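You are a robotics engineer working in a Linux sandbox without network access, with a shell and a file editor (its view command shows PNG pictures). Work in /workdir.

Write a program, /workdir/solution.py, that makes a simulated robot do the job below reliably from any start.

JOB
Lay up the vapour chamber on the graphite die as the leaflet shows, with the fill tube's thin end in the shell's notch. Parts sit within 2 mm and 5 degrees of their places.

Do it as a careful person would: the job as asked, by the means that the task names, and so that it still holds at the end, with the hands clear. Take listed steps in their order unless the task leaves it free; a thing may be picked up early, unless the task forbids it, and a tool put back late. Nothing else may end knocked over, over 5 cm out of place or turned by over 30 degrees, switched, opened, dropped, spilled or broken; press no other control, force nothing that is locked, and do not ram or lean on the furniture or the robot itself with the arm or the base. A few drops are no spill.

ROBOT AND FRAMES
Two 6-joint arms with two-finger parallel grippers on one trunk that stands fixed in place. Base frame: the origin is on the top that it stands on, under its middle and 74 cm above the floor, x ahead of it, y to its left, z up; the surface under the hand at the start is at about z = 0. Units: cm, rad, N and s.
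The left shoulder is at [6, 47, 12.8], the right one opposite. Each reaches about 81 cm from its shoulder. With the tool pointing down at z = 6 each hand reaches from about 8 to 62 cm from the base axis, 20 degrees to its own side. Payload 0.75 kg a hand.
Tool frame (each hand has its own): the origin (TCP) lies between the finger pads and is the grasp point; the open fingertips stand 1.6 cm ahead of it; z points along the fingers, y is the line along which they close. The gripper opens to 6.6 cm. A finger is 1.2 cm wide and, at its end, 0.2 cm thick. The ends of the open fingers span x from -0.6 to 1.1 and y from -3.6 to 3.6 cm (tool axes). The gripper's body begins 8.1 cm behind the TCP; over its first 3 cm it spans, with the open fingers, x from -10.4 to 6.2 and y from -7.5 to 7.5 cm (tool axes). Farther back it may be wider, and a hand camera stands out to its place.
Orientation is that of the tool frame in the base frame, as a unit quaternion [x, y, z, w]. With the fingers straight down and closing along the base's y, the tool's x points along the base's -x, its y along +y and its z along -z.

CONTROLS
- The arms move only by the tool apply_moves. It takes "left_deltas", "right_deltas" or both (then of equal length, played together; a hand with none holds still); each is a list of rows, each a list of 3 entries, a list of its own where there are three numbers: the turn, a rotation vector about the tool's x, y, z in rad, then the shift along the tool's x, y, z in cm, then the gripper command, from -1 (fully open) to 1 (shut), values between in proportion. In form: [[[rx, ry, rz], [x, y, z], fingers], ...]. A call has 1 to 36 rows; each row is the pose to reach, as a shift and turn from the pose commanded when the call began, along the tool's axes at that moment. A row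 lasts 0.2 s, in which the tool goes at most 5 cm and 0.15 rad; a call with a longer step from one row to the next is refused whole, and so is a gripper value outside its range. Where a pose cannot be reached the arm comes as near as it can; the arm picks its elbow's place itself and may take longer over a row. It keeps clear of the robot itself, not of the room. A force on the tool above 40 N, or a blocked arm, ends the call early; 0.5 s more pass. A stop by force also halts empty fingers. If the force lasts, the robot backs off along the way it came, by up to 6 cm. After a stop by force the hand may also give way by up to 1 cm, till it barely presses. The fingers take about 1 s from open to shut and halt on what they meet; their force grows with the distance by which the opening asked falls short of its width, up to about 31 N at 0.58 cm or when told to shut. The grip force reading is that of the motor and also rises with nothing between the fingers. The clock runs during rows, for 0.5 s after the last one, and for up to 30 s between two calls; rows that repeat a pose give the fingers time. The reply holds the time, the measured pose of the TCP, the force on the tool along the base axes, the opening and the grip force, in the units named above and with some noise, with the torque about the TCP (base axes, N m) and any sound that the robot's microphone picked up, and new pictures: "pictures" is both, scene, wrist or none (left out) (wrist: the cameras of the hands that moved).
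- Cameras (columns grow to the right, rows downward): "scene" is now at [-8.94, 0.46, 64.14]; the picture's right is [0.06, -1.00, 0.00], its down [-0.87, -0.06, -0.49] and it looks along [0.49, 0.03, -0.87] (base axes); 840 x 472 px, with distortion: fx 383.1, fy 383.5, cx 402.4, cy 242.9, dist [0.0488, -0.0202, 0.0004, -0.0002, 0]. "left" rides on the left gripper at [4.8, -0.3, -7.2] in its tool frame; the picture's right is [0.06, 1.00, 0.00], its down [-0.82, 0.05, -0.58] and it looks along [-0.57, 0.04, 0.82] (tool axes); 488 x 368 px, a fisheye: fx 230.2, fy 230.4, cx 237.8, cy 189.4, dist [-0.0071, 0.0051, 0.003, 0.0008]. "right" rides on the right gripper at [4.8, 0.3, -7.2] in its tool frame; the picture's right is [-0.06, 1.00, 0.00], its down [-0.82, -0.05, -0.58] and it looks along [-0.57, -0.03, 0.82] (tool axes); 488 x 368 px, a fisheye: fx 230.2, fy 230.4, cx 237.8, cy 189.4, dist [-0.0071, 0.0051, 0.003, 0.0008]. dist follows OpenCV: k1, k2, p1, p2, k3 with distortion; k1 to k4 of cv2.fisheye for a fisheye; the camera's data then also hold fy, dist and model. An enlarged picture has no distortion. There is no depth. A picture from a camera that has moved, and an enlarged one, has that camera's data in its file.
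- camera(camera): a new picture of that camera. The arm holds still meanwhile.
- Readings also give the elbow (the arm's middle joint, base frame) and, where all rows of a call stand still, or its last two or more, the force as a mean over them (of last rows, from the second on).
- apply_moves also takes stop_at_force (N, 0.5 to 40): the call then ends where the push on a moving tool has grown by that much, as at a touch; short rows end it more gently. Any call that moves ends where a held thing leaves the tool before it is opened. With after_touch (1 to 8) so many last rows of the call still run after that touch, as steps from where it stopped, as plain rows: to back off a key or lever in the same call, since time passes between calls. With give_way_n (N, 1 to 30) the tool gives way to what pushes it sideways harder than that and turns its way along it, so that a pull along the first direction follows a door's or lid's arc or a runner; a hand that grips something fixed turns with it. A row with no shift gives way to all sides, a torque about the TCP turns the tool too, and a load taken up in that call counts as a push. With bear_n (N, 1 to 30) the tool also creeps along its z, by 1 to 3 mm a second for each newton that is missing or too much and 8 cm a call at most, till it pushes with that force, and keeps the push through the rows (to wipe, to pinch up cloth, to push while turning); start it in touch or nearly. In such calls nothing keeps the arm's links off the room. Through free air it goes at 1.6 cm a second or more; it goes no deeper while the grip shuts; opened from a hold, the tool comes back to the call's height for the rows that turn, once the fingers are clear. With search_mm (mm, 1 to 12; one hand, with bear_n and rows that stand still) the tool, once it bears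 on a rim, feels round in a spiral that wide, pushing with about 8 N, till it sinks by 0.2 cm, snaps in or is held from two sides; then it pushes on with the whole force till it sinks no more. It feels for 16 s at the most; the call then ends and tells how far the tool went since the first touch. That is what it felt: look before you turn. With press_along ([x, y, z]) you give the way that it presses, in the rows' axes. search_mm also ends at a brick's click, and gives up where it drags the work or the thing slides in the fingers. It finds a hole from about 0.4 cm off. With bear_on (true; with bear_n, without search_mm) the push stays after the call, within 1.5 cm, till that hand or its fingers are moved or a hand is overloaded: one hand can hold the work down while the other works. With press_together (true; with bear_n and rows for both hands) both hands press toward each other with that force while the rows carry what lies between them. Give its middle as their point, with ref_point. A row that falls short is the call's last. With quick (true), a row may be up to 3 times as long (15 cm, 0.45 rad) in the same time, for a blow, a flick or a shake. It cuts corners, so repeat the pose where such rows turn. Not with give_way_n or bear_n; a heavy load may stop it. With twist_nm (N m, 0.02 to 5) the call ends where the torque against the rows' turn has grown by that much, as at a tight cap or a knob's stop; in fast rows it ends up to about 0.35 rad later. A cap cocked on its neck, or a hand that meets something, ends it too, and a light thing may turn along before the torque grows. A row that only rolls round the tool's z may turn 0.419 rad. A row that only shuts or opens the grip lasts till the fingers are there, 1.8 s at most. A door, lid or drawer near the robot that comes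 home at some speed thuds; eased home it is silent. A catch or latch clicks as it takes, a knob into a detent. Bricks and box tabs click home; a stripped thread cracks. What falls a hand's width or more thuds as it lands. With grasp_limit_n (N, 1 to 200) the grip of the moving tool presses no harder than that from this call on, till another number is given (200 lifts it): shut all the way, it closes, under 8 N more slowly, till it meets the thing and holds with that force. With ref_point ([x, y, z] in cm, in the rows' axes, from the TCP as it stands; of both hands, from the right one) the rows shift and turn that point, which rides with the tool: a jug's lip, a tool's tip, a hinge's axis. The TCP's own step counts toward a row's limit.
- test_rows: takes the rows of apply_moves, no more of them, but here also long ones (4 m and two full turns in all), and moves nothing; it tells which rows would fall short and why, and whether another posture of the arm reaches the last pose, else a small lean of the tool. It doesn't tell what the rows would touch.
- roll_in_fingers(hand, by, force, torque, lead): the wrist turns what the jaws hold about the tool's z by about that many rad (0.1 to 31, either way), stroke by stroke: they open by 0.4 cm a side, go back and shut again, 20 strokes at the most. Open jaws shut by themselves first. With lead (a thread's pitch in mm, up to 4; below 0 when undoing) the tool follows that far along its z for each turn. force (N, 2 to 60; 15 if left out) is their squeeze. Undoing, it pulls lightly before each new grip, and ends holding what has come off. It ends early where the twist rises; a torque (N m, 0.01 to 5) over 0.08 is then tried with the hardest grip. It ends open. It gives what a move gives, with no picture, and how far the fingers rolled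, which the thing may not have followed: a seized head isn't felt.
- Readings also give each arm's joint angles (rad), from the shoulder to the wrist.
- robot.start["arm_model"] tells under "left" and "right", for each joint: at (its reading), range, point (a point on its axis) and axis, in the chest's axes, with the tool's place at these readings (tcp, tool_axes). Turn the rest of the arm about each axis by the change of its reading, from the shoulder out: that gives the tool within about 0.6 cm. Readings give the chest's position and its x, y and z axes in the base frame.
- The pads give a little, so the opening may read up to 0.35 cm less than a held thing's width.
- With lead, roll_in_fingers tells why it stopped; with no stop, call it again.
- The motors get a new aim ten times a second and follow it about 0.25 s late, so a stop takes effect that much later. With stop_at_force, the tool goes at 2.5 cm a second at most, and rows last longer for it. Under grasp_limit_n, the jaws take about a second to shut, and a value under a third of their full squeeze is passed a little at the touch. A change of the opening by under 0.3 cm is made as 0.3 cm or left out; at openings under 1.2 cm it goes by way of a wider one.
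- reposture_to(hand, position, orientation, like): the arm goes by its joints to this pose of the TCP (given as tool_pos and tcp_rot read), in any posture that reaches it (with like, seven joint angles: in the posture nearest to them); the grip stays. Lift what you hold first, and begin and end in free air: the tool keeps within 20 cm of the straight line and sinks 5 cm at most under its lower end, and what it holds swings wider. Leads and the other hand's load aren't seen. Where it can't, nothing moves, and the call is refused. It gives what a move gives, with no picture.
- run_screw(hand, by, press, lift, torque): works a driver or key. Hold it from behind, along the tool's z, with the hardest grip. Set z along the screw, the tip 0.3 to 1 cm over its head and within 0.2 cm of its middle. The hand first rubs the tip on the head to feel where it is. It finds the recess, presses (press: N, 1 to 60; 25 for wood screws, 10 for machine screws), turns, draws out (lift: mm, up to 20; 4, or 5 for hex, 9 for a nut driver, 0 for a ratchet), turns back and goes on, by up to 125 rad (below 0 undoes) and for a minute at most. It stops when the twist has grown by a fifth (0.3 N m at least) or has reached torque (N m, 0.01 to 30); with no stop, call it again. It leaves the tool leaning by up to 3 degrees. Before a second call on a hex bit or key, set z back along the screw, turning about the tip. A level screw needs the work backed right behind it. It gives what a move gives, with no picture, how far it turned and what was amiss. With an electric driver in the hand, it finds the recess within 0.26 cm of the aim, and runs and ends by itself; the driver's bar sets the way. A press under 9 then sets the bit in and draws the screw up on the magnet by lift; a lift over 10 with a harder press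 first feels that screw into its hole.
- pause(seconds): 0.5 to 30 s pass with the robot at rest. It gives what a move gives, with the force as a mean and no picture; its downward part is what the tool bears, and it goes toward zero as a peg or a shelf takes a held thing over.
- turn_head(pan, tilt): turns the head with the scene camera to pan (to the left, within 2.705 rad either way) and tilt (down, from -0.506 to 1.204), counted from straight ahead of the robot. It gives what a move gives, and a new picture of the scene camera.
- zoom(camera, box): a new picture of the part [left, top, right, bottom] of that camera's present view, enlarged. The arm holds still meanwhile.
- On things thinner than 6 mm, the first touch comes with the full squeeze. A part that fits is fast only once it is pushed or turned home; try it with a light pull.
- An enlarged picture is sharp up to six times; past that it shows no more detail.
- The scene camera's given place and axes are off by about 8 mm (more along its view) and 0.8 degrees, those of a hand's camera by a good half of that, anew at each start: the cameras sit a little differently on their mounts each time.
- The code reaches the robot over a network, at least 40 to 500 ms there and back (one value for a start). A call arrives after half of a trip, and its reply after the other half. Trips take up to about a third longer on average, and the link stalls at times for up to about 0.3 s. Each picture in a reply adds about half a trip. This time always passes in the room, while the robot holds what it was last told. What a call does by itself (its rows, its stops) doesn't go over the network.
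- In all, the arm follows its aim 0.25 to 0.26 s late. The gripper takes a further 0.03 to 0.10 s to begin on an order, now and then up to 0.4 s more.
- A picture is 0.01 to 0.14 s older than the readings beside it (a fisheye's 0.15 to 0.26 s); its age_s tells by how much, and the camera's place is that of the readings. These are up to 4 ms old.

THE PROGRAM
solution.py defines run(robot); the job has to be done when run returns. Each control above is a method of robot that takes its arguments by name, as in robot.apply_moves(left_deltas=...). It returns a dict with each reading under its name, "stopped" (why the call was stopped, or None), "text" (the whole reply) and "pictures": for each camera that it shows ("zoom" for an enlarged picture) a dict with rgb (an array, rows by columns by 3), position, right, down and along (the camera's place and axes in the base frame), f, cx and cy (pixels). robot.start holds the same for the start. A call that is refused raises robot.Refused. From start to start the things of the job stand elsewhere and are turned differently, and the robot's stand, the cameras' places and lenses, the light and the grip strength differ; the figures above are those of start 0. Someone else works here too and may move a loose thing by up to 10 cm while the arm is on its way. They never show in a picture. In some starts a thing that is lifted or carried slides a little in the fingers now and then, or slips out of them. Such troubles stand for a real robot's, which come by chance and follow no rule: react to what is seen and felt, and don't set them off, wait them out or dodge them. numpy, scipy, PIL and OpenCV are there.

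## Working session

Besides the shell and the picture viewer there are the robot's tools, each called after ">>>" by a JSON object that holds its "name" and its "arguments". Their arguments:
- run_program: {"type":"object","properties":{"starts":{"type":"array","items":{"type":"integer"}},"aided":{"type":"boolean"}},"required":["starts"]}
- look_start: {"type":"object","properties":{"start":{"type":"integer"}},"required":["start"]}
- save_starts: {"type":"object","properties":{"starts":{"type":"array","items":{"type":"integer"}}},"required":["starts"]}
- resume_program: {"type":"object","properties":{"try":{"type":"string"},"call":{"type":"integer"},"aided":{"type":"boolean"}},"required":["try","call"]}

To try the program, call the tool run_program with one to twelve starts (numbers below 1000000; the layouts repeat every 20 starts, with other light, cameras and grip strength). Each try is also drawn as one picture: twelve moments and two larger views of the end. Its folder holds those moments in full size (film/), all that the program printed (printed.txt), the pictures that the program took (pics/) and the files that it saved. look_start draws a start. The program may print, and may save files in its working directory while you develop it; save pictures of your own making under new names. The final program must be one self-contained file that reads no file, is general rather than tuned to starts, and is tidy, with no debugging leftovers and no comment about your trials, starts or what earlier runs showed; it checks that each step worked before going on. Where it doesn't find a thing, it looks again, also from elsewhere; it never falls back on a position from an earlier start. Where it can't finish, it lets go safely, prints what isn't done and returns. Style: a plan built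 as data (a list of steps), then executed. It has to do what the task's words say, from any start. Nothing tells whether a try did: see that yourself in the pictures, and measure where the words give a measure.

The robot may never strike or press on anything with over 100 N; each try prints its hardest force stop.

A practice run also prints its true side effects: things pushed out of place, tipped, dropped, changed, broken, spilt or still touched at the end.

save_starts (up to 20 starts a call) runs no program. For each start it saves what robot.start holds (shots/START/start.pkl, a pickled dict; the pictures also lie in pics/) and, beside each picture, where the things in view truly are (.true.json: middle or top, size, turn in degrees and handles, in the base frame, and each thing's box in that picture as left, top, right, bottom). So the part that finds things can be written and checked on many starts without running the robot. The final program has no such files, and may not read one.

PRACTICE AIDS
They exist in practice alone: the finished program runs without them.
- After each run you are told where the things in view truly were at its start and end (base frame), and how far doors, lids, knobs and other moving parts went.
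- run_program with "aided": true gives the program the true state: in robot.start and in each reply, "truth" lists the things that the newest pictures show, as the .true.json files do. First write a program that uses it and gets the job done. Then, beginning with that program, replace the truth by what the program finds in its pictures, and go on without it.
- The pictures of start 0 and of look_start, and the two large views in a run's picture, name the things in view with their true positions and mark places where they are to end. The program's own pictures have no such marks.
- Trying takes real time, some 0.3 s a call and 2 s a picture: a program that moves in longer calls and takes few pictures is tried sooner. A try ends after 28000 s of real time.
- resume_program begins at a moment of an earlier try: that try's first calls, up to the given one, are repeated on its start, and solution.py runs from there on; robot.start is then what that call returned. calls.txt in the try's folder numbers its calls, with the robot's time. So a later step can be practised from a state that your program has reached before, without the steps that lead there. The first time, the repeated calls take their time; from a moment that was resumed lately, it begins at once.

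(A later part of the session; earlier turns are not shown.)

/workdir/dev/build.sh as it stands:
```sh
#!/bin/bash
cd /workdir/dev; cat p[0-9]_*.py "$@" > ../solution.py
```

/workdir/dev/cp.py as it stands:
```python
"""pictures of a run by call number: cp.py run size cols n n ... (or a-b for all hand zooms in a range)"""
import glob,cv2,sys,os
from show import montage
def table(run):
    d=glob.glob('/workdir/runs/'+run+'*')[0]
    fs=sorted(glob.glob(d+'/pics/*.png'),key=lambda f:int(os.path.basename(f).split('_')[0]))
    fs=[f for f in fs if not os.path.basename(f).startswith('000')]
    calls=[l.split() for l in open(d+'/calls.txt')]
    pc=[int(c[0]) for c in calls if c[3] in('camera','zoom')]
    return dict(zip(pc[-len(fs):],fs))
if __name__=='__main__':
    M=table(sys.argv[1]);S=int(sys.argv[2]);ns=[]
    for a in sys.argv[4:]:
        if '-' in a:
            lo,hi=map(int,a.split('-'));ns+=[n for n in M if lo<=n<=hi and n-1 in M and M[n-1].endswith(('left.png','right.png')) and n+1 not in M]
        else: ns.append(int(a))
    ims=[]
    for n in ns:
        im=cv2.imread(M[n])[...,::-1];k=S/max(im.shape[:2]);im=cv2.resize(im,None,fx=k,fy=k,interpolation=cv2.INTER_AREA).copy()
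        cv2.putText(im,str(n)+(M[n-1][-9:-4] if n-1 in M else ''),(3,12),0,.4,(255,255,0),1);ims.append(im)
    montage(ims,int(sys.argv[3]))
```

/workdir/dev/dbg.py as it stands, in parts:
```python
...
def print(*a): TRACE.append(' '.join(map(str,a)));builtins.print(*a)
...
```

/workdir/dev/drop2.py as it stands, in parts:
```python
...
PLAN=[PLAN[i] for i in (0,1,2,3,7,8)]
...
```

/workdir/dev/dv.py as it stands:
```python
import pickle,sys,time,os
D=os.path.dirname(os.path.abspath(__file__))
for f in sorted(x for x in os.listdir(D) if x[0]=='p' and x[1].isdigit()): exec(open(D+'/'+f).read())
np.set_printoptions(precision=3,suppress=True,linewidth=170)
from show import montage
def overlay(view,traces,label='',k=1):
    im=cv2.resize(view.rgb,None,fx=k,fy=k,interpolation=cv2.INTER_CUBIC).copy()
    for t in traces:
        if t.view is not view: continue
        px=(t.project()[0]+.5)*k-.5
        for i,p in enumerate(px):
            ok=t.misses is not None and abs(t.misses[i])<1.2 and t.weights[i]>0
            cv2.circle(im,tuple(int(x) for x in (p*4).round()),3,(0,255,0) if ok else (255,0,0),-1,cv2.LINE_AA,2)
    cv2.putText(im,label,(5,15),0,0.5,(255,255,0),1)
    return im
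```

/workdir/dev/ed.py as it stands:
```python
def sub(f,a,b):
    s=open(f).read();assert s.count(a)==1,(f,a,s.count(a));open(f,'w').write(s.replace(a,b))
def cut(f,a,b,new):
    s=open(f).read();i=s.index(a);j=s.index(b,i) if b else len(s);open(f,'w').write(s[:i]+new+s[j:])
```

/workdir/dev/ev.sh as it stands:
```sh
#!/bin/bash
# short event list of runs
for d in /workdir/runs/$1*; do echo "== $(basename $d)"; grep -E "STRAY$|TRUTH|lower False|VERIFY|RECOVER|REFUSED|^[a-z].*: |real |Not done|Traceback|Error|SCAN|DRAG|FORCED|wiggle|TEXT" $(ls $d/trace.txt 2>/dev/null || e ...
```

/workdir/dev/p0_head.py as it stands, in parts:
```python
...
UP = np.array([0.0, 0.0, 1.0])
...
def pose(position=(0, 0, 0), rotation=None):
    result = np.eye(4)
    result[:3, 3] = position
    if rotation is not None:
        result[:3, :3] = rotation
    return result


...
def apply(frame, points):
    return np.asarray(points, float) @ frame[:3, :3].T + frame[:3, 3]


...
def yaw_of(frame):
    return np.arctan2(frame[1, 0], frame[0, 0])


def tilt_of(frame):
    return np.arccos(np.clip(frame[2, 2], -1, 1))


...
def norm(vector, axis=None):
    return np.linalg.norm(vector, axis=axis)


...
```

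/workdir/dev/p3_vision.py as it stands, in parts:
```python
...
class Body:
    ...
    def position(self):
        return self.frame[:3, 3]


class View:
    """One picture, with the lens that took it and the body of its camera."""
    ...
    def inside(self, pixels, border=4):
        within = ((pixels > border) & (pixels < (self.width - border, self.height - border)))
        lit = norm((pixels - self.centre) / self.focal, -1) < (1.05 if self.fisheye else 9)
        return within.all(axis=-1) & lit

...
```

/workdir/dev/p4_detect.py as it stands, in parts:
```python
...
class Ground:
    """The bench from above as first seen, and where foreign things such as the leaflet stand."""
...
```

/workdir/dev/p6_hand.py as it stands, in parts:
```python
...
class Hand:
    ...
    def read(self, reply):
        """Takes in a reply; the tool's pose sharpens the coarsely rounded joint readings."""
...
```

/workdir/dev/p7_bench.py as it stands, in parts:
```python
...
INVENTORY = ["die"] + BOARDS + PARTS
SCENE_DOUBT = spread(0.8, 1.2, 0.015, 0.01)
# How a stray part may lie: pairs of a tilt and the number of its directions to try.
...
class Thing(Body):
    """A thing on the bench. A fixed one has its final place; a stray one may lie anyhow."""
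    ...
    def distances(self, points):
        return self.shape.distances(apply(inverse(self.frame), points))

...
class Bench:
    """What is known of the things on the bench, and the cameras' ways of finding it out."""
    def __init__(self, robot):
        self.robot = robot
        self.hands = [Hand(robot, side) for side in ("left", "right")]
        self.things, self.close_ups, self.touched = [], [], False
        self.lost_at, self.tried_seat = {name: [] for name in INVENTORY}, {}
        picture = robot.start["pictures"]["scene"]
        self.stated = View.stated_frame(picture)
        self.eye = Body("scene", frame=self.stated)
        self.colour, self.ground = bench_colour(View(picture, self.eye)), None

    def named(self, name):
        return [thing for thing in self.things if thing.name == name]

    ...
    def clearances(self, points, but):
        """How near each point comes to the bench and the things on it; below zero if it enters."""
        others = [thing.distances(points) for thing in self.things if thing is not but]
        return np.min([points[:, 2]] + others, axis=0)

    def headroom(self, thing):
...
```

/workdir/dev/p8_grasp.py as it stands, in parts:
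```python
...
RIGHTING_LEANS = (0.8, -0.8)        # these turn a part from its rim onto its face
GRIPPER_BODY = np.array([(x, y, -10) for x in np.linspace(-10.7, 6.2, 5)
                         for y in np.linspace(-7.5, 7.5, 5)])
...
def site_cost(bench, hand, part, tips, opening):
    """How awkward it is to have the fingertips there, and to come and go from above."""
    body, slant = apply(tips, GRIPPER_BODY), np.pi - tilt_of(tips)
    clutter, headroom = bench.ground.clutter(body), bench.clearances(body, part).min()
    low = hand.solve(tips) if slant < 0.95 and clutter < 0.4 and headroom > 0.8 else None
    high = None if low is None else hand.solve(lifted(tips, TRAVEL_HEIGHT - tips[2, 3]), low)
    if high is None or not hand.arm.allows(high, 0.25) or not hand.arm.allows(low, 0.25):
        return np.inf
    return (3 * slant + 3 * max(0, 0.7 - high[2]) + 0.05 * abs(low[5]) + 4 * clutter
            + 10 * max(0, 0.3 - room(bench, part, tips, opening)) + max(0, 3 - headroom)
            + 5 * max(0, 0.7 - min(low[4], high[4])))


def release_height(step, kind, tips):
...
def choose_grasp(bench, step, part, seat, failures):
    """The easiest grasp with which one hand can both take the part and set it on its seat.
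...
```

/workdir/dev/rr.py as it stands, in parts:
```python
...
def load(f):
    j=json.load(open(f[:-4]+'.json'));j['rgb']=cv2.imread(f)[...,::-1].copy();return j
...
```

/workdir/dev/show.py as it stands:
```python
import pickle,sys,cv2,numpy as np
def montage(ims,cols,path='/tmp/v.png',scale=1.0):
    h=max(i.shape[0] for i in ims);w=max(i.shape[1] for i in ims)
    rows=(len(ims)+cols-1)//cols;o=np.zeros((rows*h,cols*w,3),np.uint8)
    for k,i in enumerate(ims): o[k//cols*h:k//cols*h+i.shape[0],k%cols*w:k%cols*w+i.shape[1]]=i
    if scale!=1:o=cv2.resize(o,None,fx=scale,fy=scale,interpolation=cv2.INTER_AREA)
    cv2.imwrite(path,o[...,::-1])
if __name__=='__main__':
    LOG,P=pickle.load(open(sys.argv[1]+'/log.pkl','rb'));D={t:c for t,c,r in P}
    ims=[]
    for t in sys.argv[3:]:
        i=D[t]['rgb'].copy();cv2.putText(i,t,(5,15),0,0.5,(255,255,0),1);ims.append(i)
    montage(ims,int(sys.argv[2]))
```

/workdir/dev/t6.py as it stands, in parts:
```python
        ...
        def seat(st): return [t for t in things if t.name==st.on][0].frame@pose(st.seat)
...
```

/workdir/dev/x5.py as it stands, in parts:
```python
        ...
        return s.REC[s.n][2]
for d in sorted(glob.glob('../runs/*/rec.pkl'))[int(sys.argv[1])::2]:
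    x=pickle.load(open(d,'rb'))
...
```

View /tmp/v.png

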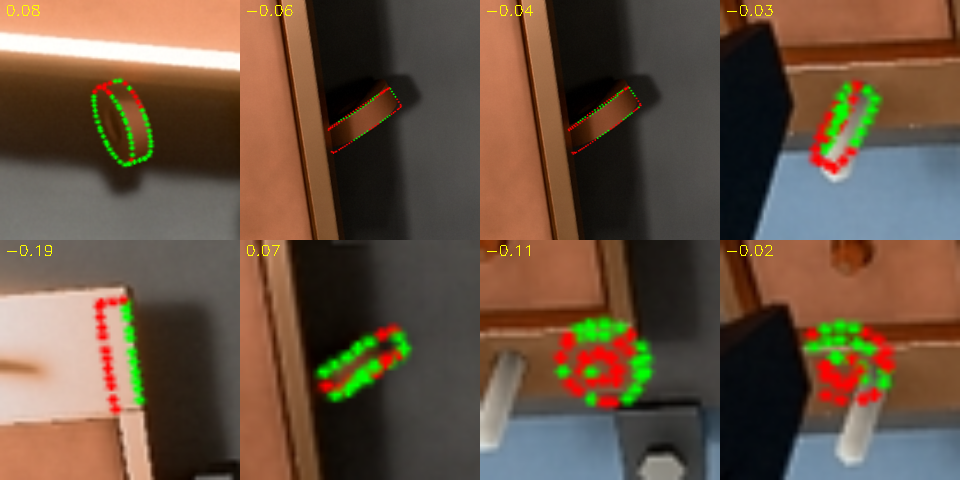

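```bash
cd /workdir/dev; export OMP_NUM_THREADS=1 OPENBLAS_NUM_THREADS=1; mkdir -p old/c10; cp p[0-9]_*.py old/c10/; cat > /tmp/e.py <<'E'
from ed import *
sub('p7_bench.py','''        """How near each point comes to the bench and the things on it; below zero if it enters."""
        others = [thing.distances(points) for thing in self.things if thing is not but]
        return np.min([points[:, 2]] + others, axis=0)
''','''        """How near each point comes to the bench, the mast and the things; below zero if inside."""
        others = [thing.distances(points) for thing in self.things if thing is not but]
        return np.min([points[:, 2], norm(points[:, :2], 1) - MAST_R] + others, axis=0)
''')
sub('p7_bench.py','''SCENE_DOUBT =''','''MAST_R = 2.0                        # the robot's trunk, which stands on the origin
SCENE_DOUBT =''')
E
PYTHONPATH=. python3 /tmp/e.py; cat > y3.py <<'E'
exec(open('dv.py').read())
import glob
seen={}
for f in sorted(glob.glob('../runs/*/rec.pkl'))[::-1]:
    n=int(f.split('start')[1].split('/')[0])%20
    if n not in seen and int(f.split('/')[2][:3]) not in (28,29,30): seen[n]=f
def world(f):
    REC,LOOKS,SURVEYS=pickle.load(open(f,'rb'))
    class R: start=REC[0][2]
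    b=Bench(R);S=SURVEYS[0];b.eye.frame=S['eye'];b.things=[Thing(n,f) for n,f,x in S['things']]
    pic=[o['pictures']['scene'] for n,k,o in REC[S['call']:S['end']+1] if n=='camera'][0]
    b.ground=Ground(View(pic,b.eye),b.colour,b.things);return b
print(sorted(seen))
for n in sorted(seen):
    if n%2!=int(sys.argv[1]): continue
    try: b=world(seen[n])
    except Exception as e: print(n,'skip',repr(e)[:50]);continue
    out=[]
    for st in PLAN:
        part=[t for t in b.named(st.part) if not t.fixed][0];seat=b.named(st.on)[0].frame@pose(st.seat);r=[]
        if norm(part.position[:2])<19 or seat[0,3]<23:
            for MAST_R in (-99,2.0):
                g=choose_grasp(b,st,part,seat,0);w=part.frame@g.at_pick@g.tips;r.append('%s %.1f y%.0f l%.0f'%(g.hand.side[0],g.cost,np.degrees(yaw_of(w)),180-np.degrees(tilt_of(w))))
            if r[0]!=r[1]: out.append('%s %s: %s -> %s'%(st.part,part.position[:2].round(),*r))
        part.frame=seat;part.fixed=True
    print(n,out,flush=True)
    if n==11:
        b=world(seen[n]);st=PLAN[2];part=b.named('ring')[0];part.stray=True;b.named('shell')[0].frame=b.named('die')[0].frame@pose(PLAN[0].seat)
        for p in [(7.3,1.6,0),(6,4,0),(9,-1,0),(5,-6,0)]:
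            part.frame=pose(p);g=choose_grasp(b,st,part,b.named('shell')[0].frame@pose(st.seat),0);w=part.frame@g.at_pick@g.tips
            print('  ring at',p,g.hand.side,'%.1f'%g.cost,'x',w[:3,0],'z',w[:3,2],'root r %.1f'%norm(apply(w,(0,0,-10))[:2]))
E
(python3 y3.py 0 > /tmp/y3a.txt 2>&1 &) ; timeout 560 python3 y3.py 1; sleep 5; cat /tmp/y3a.txt
```

```text
[0, 1, 2, 3, 4, 5, 6, 7, 8, 9, 10, 11, 13, 17, 19]
1 []
3 []
5 ['weight [ 9. -3.]: r 0.0 y-90 l0 -> l 1.5 y158 l11']
7 []
9 []
11 ['block [  2. -16.]: r 0.0 y-112 l0 -> r 0.2 y68 l0']
  ring at (7.3, 1.6, 0) left 4.6 x [-0.905 -0.375  0.199] z [-0.184 -0.076 -0.98 ] root r 9.4
  ring at (6, 4, 0) left 4.7 x [-0.905 -0.375  0.199] z [-0.184 -0.076 -0.98 ] root r 9.1
  ring at (9, -1, 0) left 3.3 x [-1.  0.  0.] z [ 0.  0. -1.] root r 9.1
  ring at (5, -6, 0) right 4.4 x [-0.693  0.693  0.199] z [-0.14  0.14 -0.98] root r 9.7
13 []
17 []
19 []
[0, 1, 2, 3, 4, 5, 6, 7, 8, 9, 10, 11, 13, 17, 19]
0 ['block [  5. -13.]: r 0.2 y-74 l0 -> r 1.6 y-74 l11']
2 []
4 []
6 []
8 []
10 []
```

```bash
cd /workdir/dev; export OMP_NUM_THREADS=1 OPENBLAS_NUM_THREADS=1; pkill -f y3.py; cp old/c10/p7_bench.py .; cat > /tmp/e.py <<'E'
from ed import *
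sub('p8_grasp.py','''GRIPPER_BODY =''','''TRUNK_ROOM = 9.5                    # how far the gripper's body keeps from the base axis
GRIPPER_BODY =''')
sub('p8_grasp.py','''            + 5 * max(0, 0.7 - min(low[4], high[4])))
''','''            + 5 * max(0, 0.7 - min(low[4], high[4]))
            + 2 * max(0, TRUNK_ROOM - norm(apply(tips, -10 * UP)[:2])))
''')
E
PYTHONPATH=. python3 /tmp/e.py; sed -i 's/for MAST_R in (-99,2.0)/for TRUNK_ROOM in (0,9.5)/; s/if n%2!=int(sys.argv\[1\])/if n not in (0,5,11)/' y3.py; timeout 560 python3 y3.py 1; for s in 21 33; do echo == $s; X="RECOVER|wiggle|VERIFY.* True" W=150 ./ev.sh 031_start$s; done
```

```text
[0, 1, 2, 3, 4, 5, 6, 7, 8, 9, 10, 11, 13, 17, 19]
0 []
5 ['weight [ 9. -3.]: r 0.0 y-90 l0 -> r 0.9 y-90 l0']
11 []
  ring at (7.3, 1.6, 0) left 3.2 x [ 0.905  0.375 -0.199] z [-0.184 -0.076 -0.98 ] root r 9.4
  ring at (6, 4, 0) left 3.7 x [ 0.693  0.693 -0.199] z [-0.14 -0.14 -0.98] root r 9.1
  ring at (9, -1, 0) left 2.2 x [0.924 0.383 0.   ] z [ 0.  0. -1.] root r 9.1
  ring at (5, -6, 0) right 2.9 x [ 0.375 -0.905 -0.199] z [-0.076  0.184 -0.98 ] root r 9.7
== 21
== 031_start21
shell on the die's pins: stopped in row 5 (left hand): the held thing left the tool; the commanded pose is now the measured one
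[54 84] TRUTH shell [([18.5, 24.1, 2.3], -63.0, 0)]
[54 84] PICK shell left cost 0.41 tips [0.   0.   0.05] [ 0.  0. -1.] at [18.51 23.88  2.16] tilt 1 STRAY
[58 121] PICK shell left cost 0.37 tips [0.   0.   0.05] [ 0.  0. -1.] at [18.68 23.9   1.87] tilt 0 STRAY
[179 318] FORCED DROP ring share 0.67 [31.07  2.7   8.94] tilt 2
ring on post 1: forced drop
[198 338] TRUTH ring [([19.3, -4.6, 2.0], -66.0, 0), ([21.1, -8.7, 2.0], -66.0, 0), ([30.7, 6.0, 2.0], 91.0, 180)]
[198 338] PICK ring left cost 1.49 tips [ 0.    0.   -0.12] [ 0.  0. -1.] at [31.17  5.92  1.76] tilt 0 STRAY
[202 364] PICK ring left cost 0.44 tips [ 0.    0.   -0.12] [ 0.  0. -1.] at [31.17  5.97  1.94] tilt 0 STRAY
ring on post 1: stopped in row 3 (left hand): the held thing left the tool; the commanded pose is now the measured one
[237 416] TRUTH ring [([19.3, -4.6, 2.0], -66.0, 0), ([21.1, -8.7, 2.0], -66.0, 0), ([30.7, 5.7, 2.0], 112.0, 180)]
[237 416] PICK ring left cost 2.61 tips [ 0.    0.   -0.12] [ 0.  0. -1.] at [31.14  5.56  1.75] tilt 0 STRAY
[241 446] PICK ring left cost 1.71 tips [ 0.05  0.   -0.06] [ 0.2   0.   -0.98] at [31.15  5.62  1.95] tilt 1 STRAY
ring on post 1: the fingers missed the ring
[276 508] TRUTH ring [([19.3, -4.6, 2.0], -66.0, 0), ([21.1, -8.7, 2.0], -66.0, 0), ([30.7, 5.7, 2.0], 112.0, 180)]
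[276 508] SCAN ring 31.0344648489026 5.541439780241034
[284 519] PICK ring left cost 2.43 tips [ 0.    0.   -0.12] [ 0.  0. -1.] at [31.18  5.61  1.76] tilt 1 STRAY
[288 551] PICK ring left cost 1.91 tips [ 0.    0.   -0.12] [ 0.  0. -1.] at [31.16  5.61  1.93] tilt 1 STRAY
ring on post 1: the fingers missed the ring
[326 612] TRUTH ring [([19.3, -4.6, 2.0], -66.0, 0), ([21.1, -8.7, 2.0], -66.0, 0), ([30.7, 5.7, 2.0], 112.0, 180)]
[326 612] PICK ring left cost 1.62 tips [ 0.05  0.   -0.06] [ 0.2   0.   -0.98] at [31.06  5.55  1.92] tilt 1 STRAY
[330 629] PICK ring left cost 1.49 tips [ 0.05  0.   -0.06] [ 0.2   0.   -0.98] at [31.08  5.55  1.96] tilt 1 STRAY
[334 647] DRAG ring [31.12  5.5   2.02]
[334 647] DRAG plan [30.94  5.94  2.42] z [-0.  0. -1.] y [ 0.71  0.71 -0.  ] shift [-1.15  2.77  0.  ] room 0.38544484495987197
[334 647] PICK ring left cost 1.49 tips [0.   0.48 0.4 ] [ 0.   -0.01 -1.  ] at [31.12  5.5   2.02] tilt 1 STRAY
ring on post 1: the ring had to be drawn into the open first
[364 697] TRUTH ring [([19.3, -4.6, 2.0], -66.0, 0), ([21.1, -8.7, 2.0], -66.0, 0), ([29.5, 8.0, 2.0], 112.0, 180)]
[364 697] PICK ring left cost 1.48 tips [ 0.    0.   -0.12] [ 0.  0. -1.] at [29.94  7.89  1.78] tilt 2 STRAY
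[368 726] PICK ring left cost 0.31 tips [ 0.    0.   -0.12] [ 0.  0. -1.] at [29.99  7.93  1.92] tilt 0 STRAY
pressure block on the pins: the block has turned in the fingers
[508 964] TRUTH block [([16.7, 5.9, 1.5], -91.0, 0)]
[508 964] PICK block left cost 0.36 tips [0.  0.  0.6] [ 0.  0. -1.] at [16.84  5.64  0.43] tilt 0 STRAY
[512 996] PICK block left cost 0.36 tips [0.  0.  0.6] [ 0.  0. -1.] at [17.05  5.69  0.14] tilt 0 STRAY
[587 1138] FORCED DROP weight share 0.10 [ 22.38 -27.64   9.92] tilt 64
ring weight on the block's peg: forced drop
[604 1155] TRUTH weight [([22.5, -27.0, 10.7], 74.0, 64)]
[604 1155] PICK weight right cost 2.16 tips [-0.14  0.    1.26] [-0.2   0.   -0.98] at [ 28.46 -26.4    0.72] tilt 1 STRAY
[608 1196] PICK weight right cost 2.26 tips [-0.14  0.    1.26] [-0.2   0.   -0.98] at [ 28.7  -26.61   0.47] tilt 0 STRAY
[664 1329] real 4738 s
== 33
== 031_start33
shell on the die's pins: the shell has turned in the fingers
[62 99] TRUTH shell [([14.0, 9.1, 0.5], -90.0, 0)]
[62 99] PICK shell left cost 0.38 tips [0.   0.   0.05] [ 0.  0. -1.] at [13.88  9.   -0.01] tilt 0 STRAY
[66 135] PICK shell left cost 0.37 tips [0.   0.   0.05] [ 0.  0. -1.] at [13.85  8.97  0.11] tilt 0 STRAY
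[157 270]   lower False
[164 280]   lower False
[202 338] FORCED DROP ring share 0.91 [27.66  0.49  9.6 ] tilt 0
ring on post 1: forced drop
[222 358] TRUTH ring [([15.6, -11.3, 2.0], -107.0, 0), ([24.3, -6.7, 2.0], 171.0, 0), ([13.0, -19.9, 2.0], -107.0, 0)]
[222 358] PICK ring right cost 1.71 tips [ 0.    0.   -0.12] [ 0.  0. -1.] at [24.38 -6.84  1.78] tilt 2 STRAY
[226 385] PICK ring right cost 0.23 tips [ 0.    0.   -0.12] [ 0.  0. -1.] at [24.28 -6.75  2.16] tilt 1 STRAY
[268 466]   lower False
[272 473]   lower False
[337 574]   lower False
[427 704] FORCED DROP weight share 0.12 [36.31 -5.91  8.58] tilt 62
ring weight on the block's peg: forced drop
[444 724] TRUTH weight [([37.7, -4.6, 1.3], -33.0, 0)]
[444 724] PICK weight right cost 0.36 tips [0.  0.  1.2] [ 0.  0. -1.] at [37.55 -4.62  0.33] tilt 0 STRAY
[448 770] PICK weight right cost 0.35 tips [0.  0.  1.2] [ 0.  0. -1.] at [37.76 -4.6   0.13] tilt 0 STRAY
ring weight on the block's peg: stopped in row 8 (right hand): the held thing left the tool; the commanded pose is now the measured one
[479 851] TRUTH weight [([37.6, -4.6, 1.3], -34.0, 0)]
[479 851] PICK weight right cost 0.47 tips [0.  0.  1.2] [ 0.  0. -1.] at [37.45 -4.6   0.37] tilt 0 STRAY
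[483 900] PICK weight right cost 0.44 tips [0.  0.  1.2] [ 0.  0. -1.] at [37.65 -4.57  0.12] tilt 0 STRAY
[544 1025] real 4296 s
```

```bash
cd /workdir/dev; ./build.sh; cd ..; python3 -m py_compile solution.py && wc -l solution.py; awk 'length>100{print FILENAME": "FNR": "length}' solution.py; grep -nE "open\(|pickle|truth|print\(|import " solution.py; grep -niE "trial|start [0-9]|run [0-9]|debug|TODO" solution.py; python3 - <<'E'
import ast,re
src=open('/workdir/solution.py').read();t=ast.parse(src)
names=[n.name for n in ast.walk(t) if isinstance(n,(ast.FunctionDef,ast.ClassDef))]+[x.id for n in t.body if isinstance(n,ast.Assign) for tt in n.targets for x in ast.walk(tt) if isinstance(x,ast.Name)]
print('used once:',[n for n in set(names) if len(re.findall(r'\b'+n+r'\b',src))<2])
E
rm -rf __pycache__; cp solution.py dev/old/clean_032.py
```

```text
1918 solution.py
7:from contextlib import suppress
8:from dataclasses import dataclass
9:from functools import partial
10:from itertools import product
11:from operator import itemgetter
13:import cv2
14:import numpy as np
15:from scipy.linalg import block_diag
16:from scipy.spatial import ConvexHull, KDTree
17:from scipy.spatial.transform import Rotation
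1898:                print(f"{step.title}: {trouble}")
1918:    print("Not done: " + "; ".join(step.title for step in left) if left else "The lay-up is done.")
used once: ['run']
```

>>> {"name": "run_program", "arguments": {"starts": [59,61,62,63,65,66,68,69,70,71]}}

```text
start 59: the program ran to its end; ended at 739 s after 502 calls; force stops 0; side effects: none; picture: runs/032_start59/film.png
truly, at the start (base frame, cm): milled shell middle [23.7, 24.3, 2.3], turned -105.0 degrees; holed wick middle [31.9, 22.1, 1.9], turned -105.0 degrees; sintered ring middle [18.6, -19.6, 2.0], turned -66.0 degrees; sintered ring middle [20.5, -23.7, 2.0], turned -66.0 degrees; sintered ring middle [22.4, -27.8, 2.0], turned -66.0 degrees; fill tube middle [17.6, -27.5, 2.2], turned -66.0 degrees; closing sheet middle [40.1, 20.0, 1.9], turned -105.0 degrees; pressure block middle [33.1, -30.1, 1.5], turned 94.0 degrees; ring weight middle [42.7, 2.8, 1.3], turned -69.0 degrees; ribbed board middle [31.9, 22.1, 0.9], turned -105.0 degrees; pegged board middle [18.1, -24.7, 1.1], turned -66.0 degrees; lay-up leaflet middle [58.9, -5.0, 13.3], turned -90.0 degrees
truly, at the end (base frame, cm): milled shell middle [35.0, -5.0, 3.9], turned -90.0 degrees; fill tube middle [30.0, -7.6, 3.9], turned -90.0 degrees; closing sheet middle [35.0, -5.0, 4.3], turned 90.0 degrees; pressure block middle [35.1, -5.0, 6.0], turned 90.0 degrees; ring weight middle [35.1, -5.1, 7.4], turned -135.0 degrees; pegged board middle [18.1, -24.7, 1.1], turned -66.0 degrees; ribbed board middle [31.9, 22.1, 0.9], turned -105.0 degrees; shell carton middle [59.5, 45.0, 5.5], turned -86.0 degrees; mesh roll middle [63.0, -52.0, 8.0], turned -80.0 degrees; mesh roll middle [61.5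, -61.5, 8.0], turned -105.0 degrees
The lay-up is done.

start 61: the program ran to its end; ended at 1106 s after 603 calls; force stops 0; side effects: none; picture: runs/032_start61/film.png
truly, at the start (base frame, cm): milled shell middle [18.5, 24.1, 2.3], turned -63.0 degrees; holed wick middle [26.1, 27.9, 1.9], turned -63.0 degrees; sintered ring middle [19.3, -4.6, 2.0], turned -66.0 degrees; sintered ring middle [21.1, -8.7, 2.0], turned -66.0 degrees; sintered ring middle [23.0, -12.8, 2.0], turned -66.0 degrees; fill tube middle [18.2, -12.6, 2.2], turned -66.0 degrees; closing sheet middle [33.7, 31.8, 1.9], turned -63.0 degrees; pressure block middle [35.2, -17.1, 1.5], turned -56.0 degrees; ring weight middle [22.2, -32.1, 1.3], turned 43.0 degrees; ribbed board middle [26.1, 27.9, 0.9], turned -63.0 degrees; pegged board middle [18.8, -9.8, 1.1], turned -66.0 degrees; lay-up leaflet middle [56.5, 11.2, 13.3], turned -92.0 degrees
truly, at the end (base frame, cm): milled shell middle [35.0, 5.0, 3.9], turned -90.0 degrees; sintered ring middle [34.9, 2.2, 4.0], turned -67.0 degrees; fill tube middle [30.1, 2.4, 3.9], turned -90.0 degrees; closing sheet middle [35.0, 5.0, 4.3], turned 90.0 degrees; pressure block middle [35.0, 5.0, 6.0], turned -90.0 degrees; ring weight middle [35.0, 5.0, 7.4], turned 112.0 degrees; ribbed board middle [26.1, 27.9, 0.9], turned -63.0 degrees; shell carton middle [59.5, 55.0, 5.5], turned -86.0 degrees; mesh roll middle [61.5, -51.5, 8.0], turned -105.0 degrees; mesh roll middle [63.0, -42.0, 8.0], turned -80.0 degrees
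closing sheet on the pins: stopped in row 6 (left hand): the held thing left the tool; the commanded pose is now the measured one
pressure block on the pins: the block is not where it was
ring weight on the block's peg: the right hand does not come to rest where it should
The lay-up is done.

start 62: the program ran to its end; ended at 952 s after 614 calls; force stops 0; side effects: none; picture: runs/032_start62/film.png
truly, at the start (base frame, cm): milled shell middle [8.9, 24.8, 2.3], turned -85.0 degrees; holed wick middle [17.4, 25.6, 1.9], turned -85.0 degrees; sintered ring middle [18.7, -18.4, 2.0], turned -106.0 degrees; sintered ring middle [17.4, -22.8, 2.0], turned -106.0 degrees; sintered ring middle [16.2, -27.1, 2.0], turned -106.0 degrees; fill tube middle [12.7, -23.8, 2.2], turned -106.0 degrees; closing sheet middle [25.8, 26.3, 1.9], turned -85.0 degrees; pressure block middle [30.3, -34.5, 1.5], turned -90.0 degrees; ring weight middle [38.8, -12.4, 1.3], turned -90.0 degrees; pegged board middle [14.9, -22.0, 1.1], turned -106.0 degrees; lay-up leaflet middle [53.2, 7.5, 13.3], turned -89.0 degrees; ribbed board middle [17.4, 25.6, 0.9], turned -85.0 degrees; mesh roll middle [58.0, -47.0, 8.0], turned -80.0 degrees
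truly, at the end (base frame, cm): milled shell middle [30.0, 0.0, 3.9], turned -90.0 degrees; sintered ring middle [30.0, 0.1, 4.0], turned -90.0 degrees; sintered ring middle [30.0, 2.9, 4.0], turned -46.0 degrees; fill tube middle [24.9, -2.6, 3.9], turned -90.0 degrees; closing sheet middle [30.0, 0.0, 4.3], turned -90.0 degrees; pressure block middle [30.0, 0.0, 6.0], turned -90.0 degrees; ring weight middle [29.9, -0.1, 7.4], turned -134.0 degrees; ribbed board middle [17.4, 25.6, 0.9], turned -85.0 degrees; shell carton middle [54.5, 50.0, 5.5], turned -86.0 degrees; mesh roll middle [56.5, -56.5, 8.0], turned -105.0 degrees; mesh roll middle [58.0, -47.0, 8.0], turned -80.0 degrees; pegged board middle [14.9, -22.0, 1.1], turned -106.0 degrees
wick over the posts: stopped in row 5 (left hand): the held thing left the tool; the commanded pose is now the measured one
wick over the posts: stopped in row 6 (left hand): the held thing left the tool; the commanded pose is now the measured one
wick over the posts: stopped in row 7 (left hand): the held thing left the tool; the commanded pose is now the measured one
The lay-up is done.

start 63: the program ran to its end; ended at 824 s after 537 calls; force stops 0; side effects: none; picture: runs/032_start63/film.png
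truly, at the start (base frame, cm): milled shell middle [20.8, 31.0, 2.3], turned -61.0 degrees; holed wick middle [28.2, 35.1, 1.9], turned -61.0 degrees; sintered ring middle [12.8, -5.8, 2.0], turned -89.0 degrees; sintered ring middle [12.9, -10.3, 2.0], turned -89.0 degrees; sintered ring middle [13.0, -14.8, 2.0], turned -89.0 degrees; fill tube middle [8.7, -12.7, 2.2], turned -89.0 degrees; closing sheet middle [35.7, 39.1, 1.9], turned -61.0 degrees; pressure block middle [32.8, -20.1, 1.5], turned -130.0 degrees; ring weight middle [38.0, 2.1, 1.3], turned 111.0 degrees; ribbed board middle [28.2, 35.1, 0.9], turned -61.0 degrees; lay-up leaflet middle [53.9, 10.0, 13.3], turned -90.0 degrees; pegged board middle [10.3, -10.4, 1.1], turned -89.0 degrees; shell carton middle [54.5, 60.0, 5.5], turned -86.0 degrees
truly, at the end (base frame, cm): milled shell middle [30.0, 10.0, 3.9], turned -90.0 degrees; fill tube middle [25.0, 7.4, 3.9], turned -90.0 degrees; closing sheet middle [30.0, 10.0, 4.3], turned -90.0 degrees; pressure block middle [30.0, 9.9, 6.0], turned 90.0 degrees; ring weight middle [30.1, 9.9, 7.4], turned -114.0 degrees; ribbed board middle [28.2, 35.1, 0.9], turned -61.0 degrees; mesh roll middle [56.5, -46.5, 8.0], turned -105.0 degrees; shell carton middle [54.5, 60.0, 5.5], turned -86.0 degrees; mesh roll middle [58.0, -37.0, 8.0], turned -80.0 degrees
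fill tube in the forks and the notch: the tube is not on its seat
The lay-up is done.

start 65: the program ran to its end; ended at 1241 s after 587 calls; force stops 0; side effects: none; picture: runs/032_start65/film.png
truly, at the start (base frame, cm): milled shell middle [15.0, 25.1, 2.3], turned -74.0 degrees; holed wick middle [23.1, 27.4, 1.9], turned -74.0 degrees; sintered ring middle [25.1, -24.5, 2.0], turned -108.0 degrees; sintered ring middle [23.6, -28.8, 2.0], turned -108.0 degrees; sintered ring middle [22.2, -33.0, 2.0], turned -108.0 degrees; fill tube middle [18.9, -29.6, 2.2], turned -108.0 degrees; closing sheet middle [31.3, 29.7, 1.9], turned -74.0 degrees; pressure block middle [43.2, -35.0, 1.5], turned -49.0 degrees; ring weight middle [9.3, -4.4, 1.3], turned 122.0 degrees; pegged board middle [21.2, -27.9, 1.1], turned -108.0 degrees; lay-up leaflet middle [52.1, -2.3, 13.3], turned -89.0 degrees; ribbed board middle [23.1, 27.4, 0.9], turned -74.0 degrees; mesh roll middle [58.0, -47.0, 8.0], turned -80.0 degrees
truly, at the end (base frame, cm): milled shell middle [30.0, 0.1, 3.9], turned -90.0 degrees; fill tube middle [25.1, -2.6, 3.9], turned -90.0 degrees; closing sheet middle [30.0, 0.0, 4.3], turned -90.0 degrees; pressure block middle [30.1, 0.0, 6.0], turned 90.0 degrees; ring weight middle [30.0, 0.0, 7.4], turned 144.0 degrees; pegged board middle [21.1, -28.0, 1.1], turned -109.0 degrees; ribbed board middle [23.1, 27.4, 0.9], turned -74.0 degrees; shell carton middle [54.5, 50.0, 5.5], turned -86.0 degrees; mesh roll middle [56.5, -56.5, 8.0], turned -105.0 degrees; mesh roll middle [58.0, -47.0, 8.0], turned -80.0 degrees
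wick over the posts: stopped in row 1 (left hand): the held thing left the tool; the commanded pose is now the measured one
closing sheet on the pins: stopped in row 7 (left hand): the held thing left the tool; the commanded pose is now the measured one
closing sheet on the pins: stopped in row 5 (left hand): the held thing left the tool; the commanded pose is now the measured one
The lay-up is done.

start 66: the program ran to its end; ended at 779 s after 501 calls; force stops 0; side effects: none; picture: runs/032_start66/film.png
truly, at the start (base frame, cm): milled shell middle [15.0, 24.3, 2.3], turned -60.0 degrees; holed wick middle [22.3, 28.6, 1.9], turned -60.0 degrees; sintered ring middle [5.6, -16.9, 2.0], turned -61.0 degrees; sintered ring middle [7.8, -20.9, 2.0], turned -61.0 degrees; sintered ring middle [10.0, -24.8, 2.0], turned -61.0 degrees; fill tube middle [5.2, -25.0, 2.2], turned -61.0 degrees; closing sheet middle [29.7, 32.9, 1.9], turned -60.0 degrees; pressure block middle [29.0, -29.9, 1.5], turned 169.0 degrees; ring weight middle [32.3, -7.2, 1.3], turned -24.0 degrees; lay-up leaflet middle [48.9, 0.0, 13.3], turned -90.0 degrees; ribbed board middle [22.3, 28.6, 0.9], turned -60.0 degrees; pegged board middle [5.5, -22.1, 1.1], turned -61.0 degrees; shell carton middle [49.5, 50.0, 5.5], turned -86.0 degrees; mesh roll middle [53.0, -47.0, 8.0], turned -80.0 degrees
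truly, at the end (base frame, cm): milled shell middle [25.0, 0.0, 3.9], turned -90.0 degrees; fill tube middle [20.0, -2.6, 3.9], turned -90.0 degrees; closing sheet middle [25.0, 0.1, 4.3], turned 90.0 degrees; pressure block middle [25.0, 0.0, 6.0], turned -90.0 degrees; ring weight middle [25.0, -0.1, 7.4], turned -136.0 degrees; shell carton middle [49.5, 50.0, 5.5], turned -86.0 degrees; ribbed board middle [22.3, 28.6, 0.9], turned -60.0 degrees; mesh roll middle [53.0, -47.0, 8.0], turned -80.0 degrees; mesh roll middle [51.5, -56.5, 8.0], turned -105.0 degrees; pegged board middle [5.5, -22.2, 1.1], turned -61.0 degrees
closing sheet on the pins: stopped in row 5 (left hand): the held thing left the tool; the commanded pose is now the measured one
The lay-up is done.

start 68: the program ran to its end; ended at 713 s after 470 calls; force stops 0; side effects: none; picture: runs/032_start68/film.png
truly, at the start (base frame, cm): milled shell middle [19.0, 27.3, 2.3], turned -80.0 degrees; holed wick middle [27.3, 28.7, 1.9], turned -80.0 degrees; sintered ring middle [15.3, -20.5, 2.0], turned -72.0 degrees; sintered ring middle [16.7, -24.8, 2.0], turned -72.0 degrees; sintered ring middle [18.0, -29.1, 2.0], turned -72.0 degrees; fill tube middle [13.3, -28.3, 2.2], turned -72.0 degrees; closing sheet middle [35.7, 30.2, 1.9], turned -80.0 degrees; pressure block middle [26.8, -26.9, 1.5], turned 92.0 degrees; ring weight middle [31.3, -13.1, 1.3], turned 165.0 degrees; lay-up leaflet middle [53.4, -0.9, 13.3], turned -88.0 degrees; ribbed board middle [27.3, 28.7, 0.9], turned -80.0 degrees; pegged board middle [14.2, -25.6, 1.1], turned -72.0 degrees; mesh roll middle [58.0, -47.0, 8.0], turned -80.0 degrees
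truly, at the end (base frame, cm): milled shell middle [30.0, 0.1, 3.9], turned -90.0 degrees; sintered ring middle [30.0, 2.8, 4.0], turned 133.0 degrees; fill tube middle [25.1, -2.5, 3.9], turned -90.0 degrees; closing sheet middle [30.0, 0.1, 4.3], turned -90.0 degrees; pressure block middle [30.0, 0.1, 6.0], turned 90.0 degrees; ring weight middle [30.1, 0.1, 7.4], turned -173.0 degrees; ribbed board middle [27.3, 28.7, 0.9], turned -80.0 degrees; shell carton middle [54.5, 50.0, 5.5], turned -86.0 degrees; pegged board middle [14.2, -25.6, 1.1], turned -72.0 degrees; mesh roll middle [56.5, -56.5, 8.0], turned -105.0 degrees; mesh roll middle [58.0, -47.0, 8.0], turned -80.0 degrees
The lay-up is done.

start 69: the program ran to its end; ended at 689 s after 478 calls; force stops 0; side effects: none; picture: runs/032_start69/film.png
truly, at the start (base frame, cm): milled shell middle [21.0, 28.1, 2.3], turned -62.0 degrees; holed wick middle [28.5, 32.1, 1.9], turned -62.0 degrees; sintered ring middle [22.9, 1.3, 2.0], turned -83.0 degrees; sintered ring middle [23.5, -3.2, 2.0], turned -83.0 degrees; sintered ring middle [24.0, -7.7, 2.0], turned -83.0 degrees; fill tube middle [19.5, -6.0, 2.2], turned -83.0 degrees; closing sheet middle [36.1, 36.0, 1.9], turned -62.0 degrees; pressure block middle [35.2, -15.3, 1.5], turned -51.0 degrees; ring weight middle [26.1, -26.6, 1.3], turned -99.0 degrees; pegged board middle [20.9, -3.5, 1.1], turned -83.0 degrees; ribbed board middle [28.5, 32.1, 0.9], turned -62.0 degrees; lay-up leaflet middle [59.5, 13.3, 13.3], turned -97.0 degrees
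truly, at the end (base frame, cm): milled shell middle [40.0, 10.0, 3.9], turned -90.0 degrees; sintered ring middle [40.0, 12.8, 3.9], turned -113.0 degrees; fill tube middle [35.1, 7.4, 3.9], turned -90.0 degrees; closing sheet middle [40.0, 10.0, 4.3], turned -90.0 degrees; pressure block middle [40.0, 10.0, 6.0], turned -90.0 degrees; ring weight middle [39.9, 10.0, 7.4], turned -145.0 degrees; ribbed board middle [28.5, 32.1, 0.9], turned -62.0 degrees; mesh roll middle [66.5, -46.5, 8.0], turned -105.0 degrees
The lay-up is done.

start 70: the program ran to its end; ended at 686 s after 499 calls; force stops 0; side effects: none; picture: runs/032_start70/film.png
truly, at the start (base frame, cm): milled shell middle [20.2, 28.3, 2.3], turned -94.0 degrees; holed wick middle [28.7, 27.7, 1.9], turned -94.0 degrees; sintered ring middle [20.5, -17.2, 2.0], turned -104.0 degrees; sintered ring middle [19.4, -21.5, 2.0], turned -104.0 degrees; sintered ring middle [18.4, -25.9, 2.0], turned -104.0 degrees; fill tube middle [14.8, -22.7, 2.2], turned -104.0 degrees; closing sheet middle [37.1, 27.2, 1.9], turned -94.0 degrees; pressure block middle [25.4, -41.5, 1.5], turned 12.0 degrees; ring weight middle [36.1, -25.4, 1.3], turned -41.0 degrees; lay-up leaflet middle [52.2, -3.1, 13.3], turned -90.0 degrees; ribbed board middle [28.7, 27.7, 0.9], turned -94.0 degrees; pegged board middle [16.9, -20.9, 1.1], turned -104.0 degrees
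truly, at the end (base frame, cm): milled shell middle [30.0, 0.0, 3.9], turned -90.0 degrees; sintered ring middle [30.1, 2.8, 4.0], turned -103.0 degrees; fill tube middle [25.0, -2.5, 3.9], turned -90.0 degrees; closing sheet middle [30.0, 0.0, 4.3], turned 90.0 degrees; pressure block middle [30.0, 0.1, 6.0], turned 90.0 degrees; ring weight middle [30.0, 0.1, 7.4], turned -87.0 degrees; ribbed board middle [28.7, 27.7, 0.9], turned -94.0 degrees; shell carton middle [54.5, 50.0, 5.5], turned -86.0 degrees; mesh roll middle [56.5, -56.5, 8.0], turned -105.0 degrees; mesh roll middle [58.0, -47.0, 8.0], turned -80.0 degrees; pegged board middle [16.9, -21.0, 1.1], turned -104.0 degrees
The lay-up is done.

start 71: the program ran to its end; ended at 842 s after 562 calls; force stops 0; side effects: none; picture: runs/032_start71/film.png
truly, at the start (base frame, cm): milled shell middle [6.4, 27.0, 2.3], turned -94.0 degrees; holed wick middle [14.9, 26.4, 1.9], turned -94.0 degrees; sintered ring middle [16.3, -17.4, 2.0], turned -96.0 degrees; sintered ring middle [15.8, -21.9, 2.0], turned -96.0 degrees; sintered ring middle [15.3, -26.4, 2.0], turned -96.0 degrees; fill tube middle [11.4, -23.7, 2.2], turned -96.0 degrees; closing sheet middle [23.3, 25.7, 1.9], turned -94.0 degrees; pressure block middle [1.3, -16.8, 1.5], turned 67.0 degrees; ring weight middle [25.2, -16.4, 1.3], turned 89.0 degrees; lay-up leaflet middle [40.7, -1.1, 13.3], turned -94.0 degrees; ribbed board middle [14.9, 26.4, 0.9], turned -94.0 degrees; pegged board middle [13.2, -21.6, 1.1], turned -96.0 degrees; shell carton middle [44.5, 50.0, 5.5], turned -86.0 degrees; mesh roll middle [48.0, -47.0, 8.0], turned -80.0 degrees
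truly, at the end (base frame, cm): milled shell middle [20.0, 0.0, 3.9], turned -90.0 degrees; sintered ring middle [20.0, 2.9, 4.0], turned -90.0 degrees; fill tube middle [15.1, -2.6, 3.9], turned -90.0 degrees; closing sheet middle [20.0, 0.0, 4.3], turned -90.0 degrees; pressure block middle [20.0, 0.1, 6.0], turned 90.0 degrees; ring weight middle [20.0, 0.1, 7.4], turned -1.0 degrees; shell carton middle [44.5, 50.0, 5.5], turned -86.0 degrees; mesh roll middle [48.0, -47.0, 8.0], turned -80.0 degrees; mesh roll middle [46.5, -56.5, 8.0], turned -105.0 degrees; ribbed board middle [14.9, 26.4, 0.9], turned -94.0 degrees; pegged board middle [13.2, -21.7, 1.1], turned -96.0 degrees
fill tube in the forks and the notch: the tube is not on its seat
fill tube in the forks and the notch: the tube is not on its seat
The lay-up is done.
```

```bash
cd /workdir/dev; export OMP_NUM_THREADS=1 OPENBLAS_NUM_THREADS=1; cmp ../solution.py old/clean_032.py && echo "solution.py is the clean build"; ls ../runs/032_start59; ls ../runs/032_start59/film; head -5 ../runs/032_start59/calls.txt; grep -n "grasp_limit\|grip" ../runs/032_start59/calls.txt | head; sed -n 20,40p ../runs/032_start59/calls.txt | cut -c1-200
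```

```text
solution.py is the clean build
calls.txt
film
film.png
pics
printed.txt
solution.py
00_0s.png
01_39s.png
02_64s.png
03_100s.png
04_126s.png
05_180s.png
06_227s.png
07_314s.png
08_392s.png
09_544s.png
10_640s.png
11_739s.png
1 3.1 s apply_moves
2 4.0 s reposture_to
3 7.0 s apply_moves
4 7.9 s reposture_to
5 8.0 s zoom
20 41.0 s zoom
21 43.8 s apply_moves
22 45.0 s pause
23 45.2 s camera
24 45.4 s zoom
25 48.1 s apply_moves
26 49.3 s pause
27 49.4 s camera
28 49.6 s zoom
29 52.2 s apply_moves
30 53.0 s apply_moves
31 54.6 s apply_moves
32 56.7 s apply_moves
33 59.4 s apply_moves
34 60.6 s pause
35 60.7 s camera
36 61.0 s zoom
37 64.5 s apply_moves
38 66.1 s apply_moves
39 68.0 s apply_moves
40 69.3 s pause
```

```bash
cd /workdir/dev; export OMP_NUM_THREADS=1 OPENBLAS_NUM_THREADS=1; cat > vf.py <<'E'
"""last look at the open lay-up before the sheet is fetched"""
exec(open('dv.py').read())
import json
from cp import table
DIE=[(25,5),(35,5),(30,0),(30,10),(40,0),(30,0),(25,0),(25,-5),(30,0),(40,10),(30,0),(20,0),(25,-5),(30,0),(30,0),(30,0),(40,0),(30,-10),(25,-5),(35,-5)]
ims=[]
for s in map(int,sys.argv[2:]):
    M=table('%s_start%d'%(sys.argv[1],s));D=np.array(DIE[s%20])
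    H=[(n,M[n],json.load(open(M[n][:-4]+'.json'))) for n in sorted(M) if M[n].endswith(('left.png','right.png'))]
    far=[j['position'][1]>D[1]+13 and f.endswith('left.png') for n,f,j in H]
    right=[i for i,(n,f,j) in enumerate(H) if f.endswith('right.png')]
    i=next(i for i in range(right[0]+25,len(H)) if far[i])
    while norm(np.array(H[i][2]['position'][:2])-D)>14 or far[i]: i+=1
    n=H[i][0];im=cv2.imread(M[n+1])[...,::-1];im=cv2.resize(im,(380,286),interpolation=cv2.INTER_AREA).copy()
    cv2.putText(im,'%d call %d'%(s,n+1),(5,15),0,0.5,(255,255,0),1);ims.append(im)
montage(ims,4)
E
python3 vf.py 032 59 61 62 63 65 66 68 69 70 71
```

```text
Traceback (most recent call last):
  File "/workdir/dev/vf.py", line 12, in <module>
    i=next(i for i in range(right[0]+25,len(H)) if far[i])
StopIteration
```

View /tmp/v.png

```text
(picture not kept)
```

```bash
cd /workdir/dev; export OMP_NUM_THREADS=1 OPENBLAS_NUM_THREADS=1; rm -f /tmp/v.png; cat > vf.py <<'E'
"""first look at the open lay-up with the sheet in the hand"""
exec(open('dv.py').read())
import json
from cp import table
DIE=[(25,5),(35,5),(30,0),(30,10),(40,0),(30,0),(25,0),(25,-5),(30,0),(40,10),(30,0),(20,0),(25,-5),(30,0),(30,0),(30,0),(40,0),(30,-10),(25,-5),(35,-5)]
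SHEET={59:(40.1,20),61:(33.7,31.8),62:(25.8,26.3),63:(35.7,39.1),65:(31.3,29.7),66:(29.7,32.9),68:(35.7,30.2),69:(36.1,36),70:(37.1,27.2),71:(23.3,25.7)}
ims=[]
for s in SHEET:
    M=table('032_start%d'%s);D=np.array(DIE[s%20])
    H=[(n,np.array(json.load(open(M[n][:-4]+'.json'))['position'])) for n in sorted(M) if M[n].endswith(('left.png','right.png'))]
    i=next(i for i,(n,p) in enumerate(H) if n>230 and norm(p[:2]-SHEET[s])<8)
    while norm(H[i][1][:2]-D)>14: i+=1
    n=H[i][0];im=cv2.resize(cv2.imread(M[n+1])[...,::-1],(400,302),interpolation=cv2.INTER_AREA).copy()
    cv2.putText(im,'%d call %d'%(s,n+1),(5,15),0,0.5,(255,255,0),1);ims.append(im)
montage(ims,4)
E
python3 vf.py
```

```text
(no output)
```

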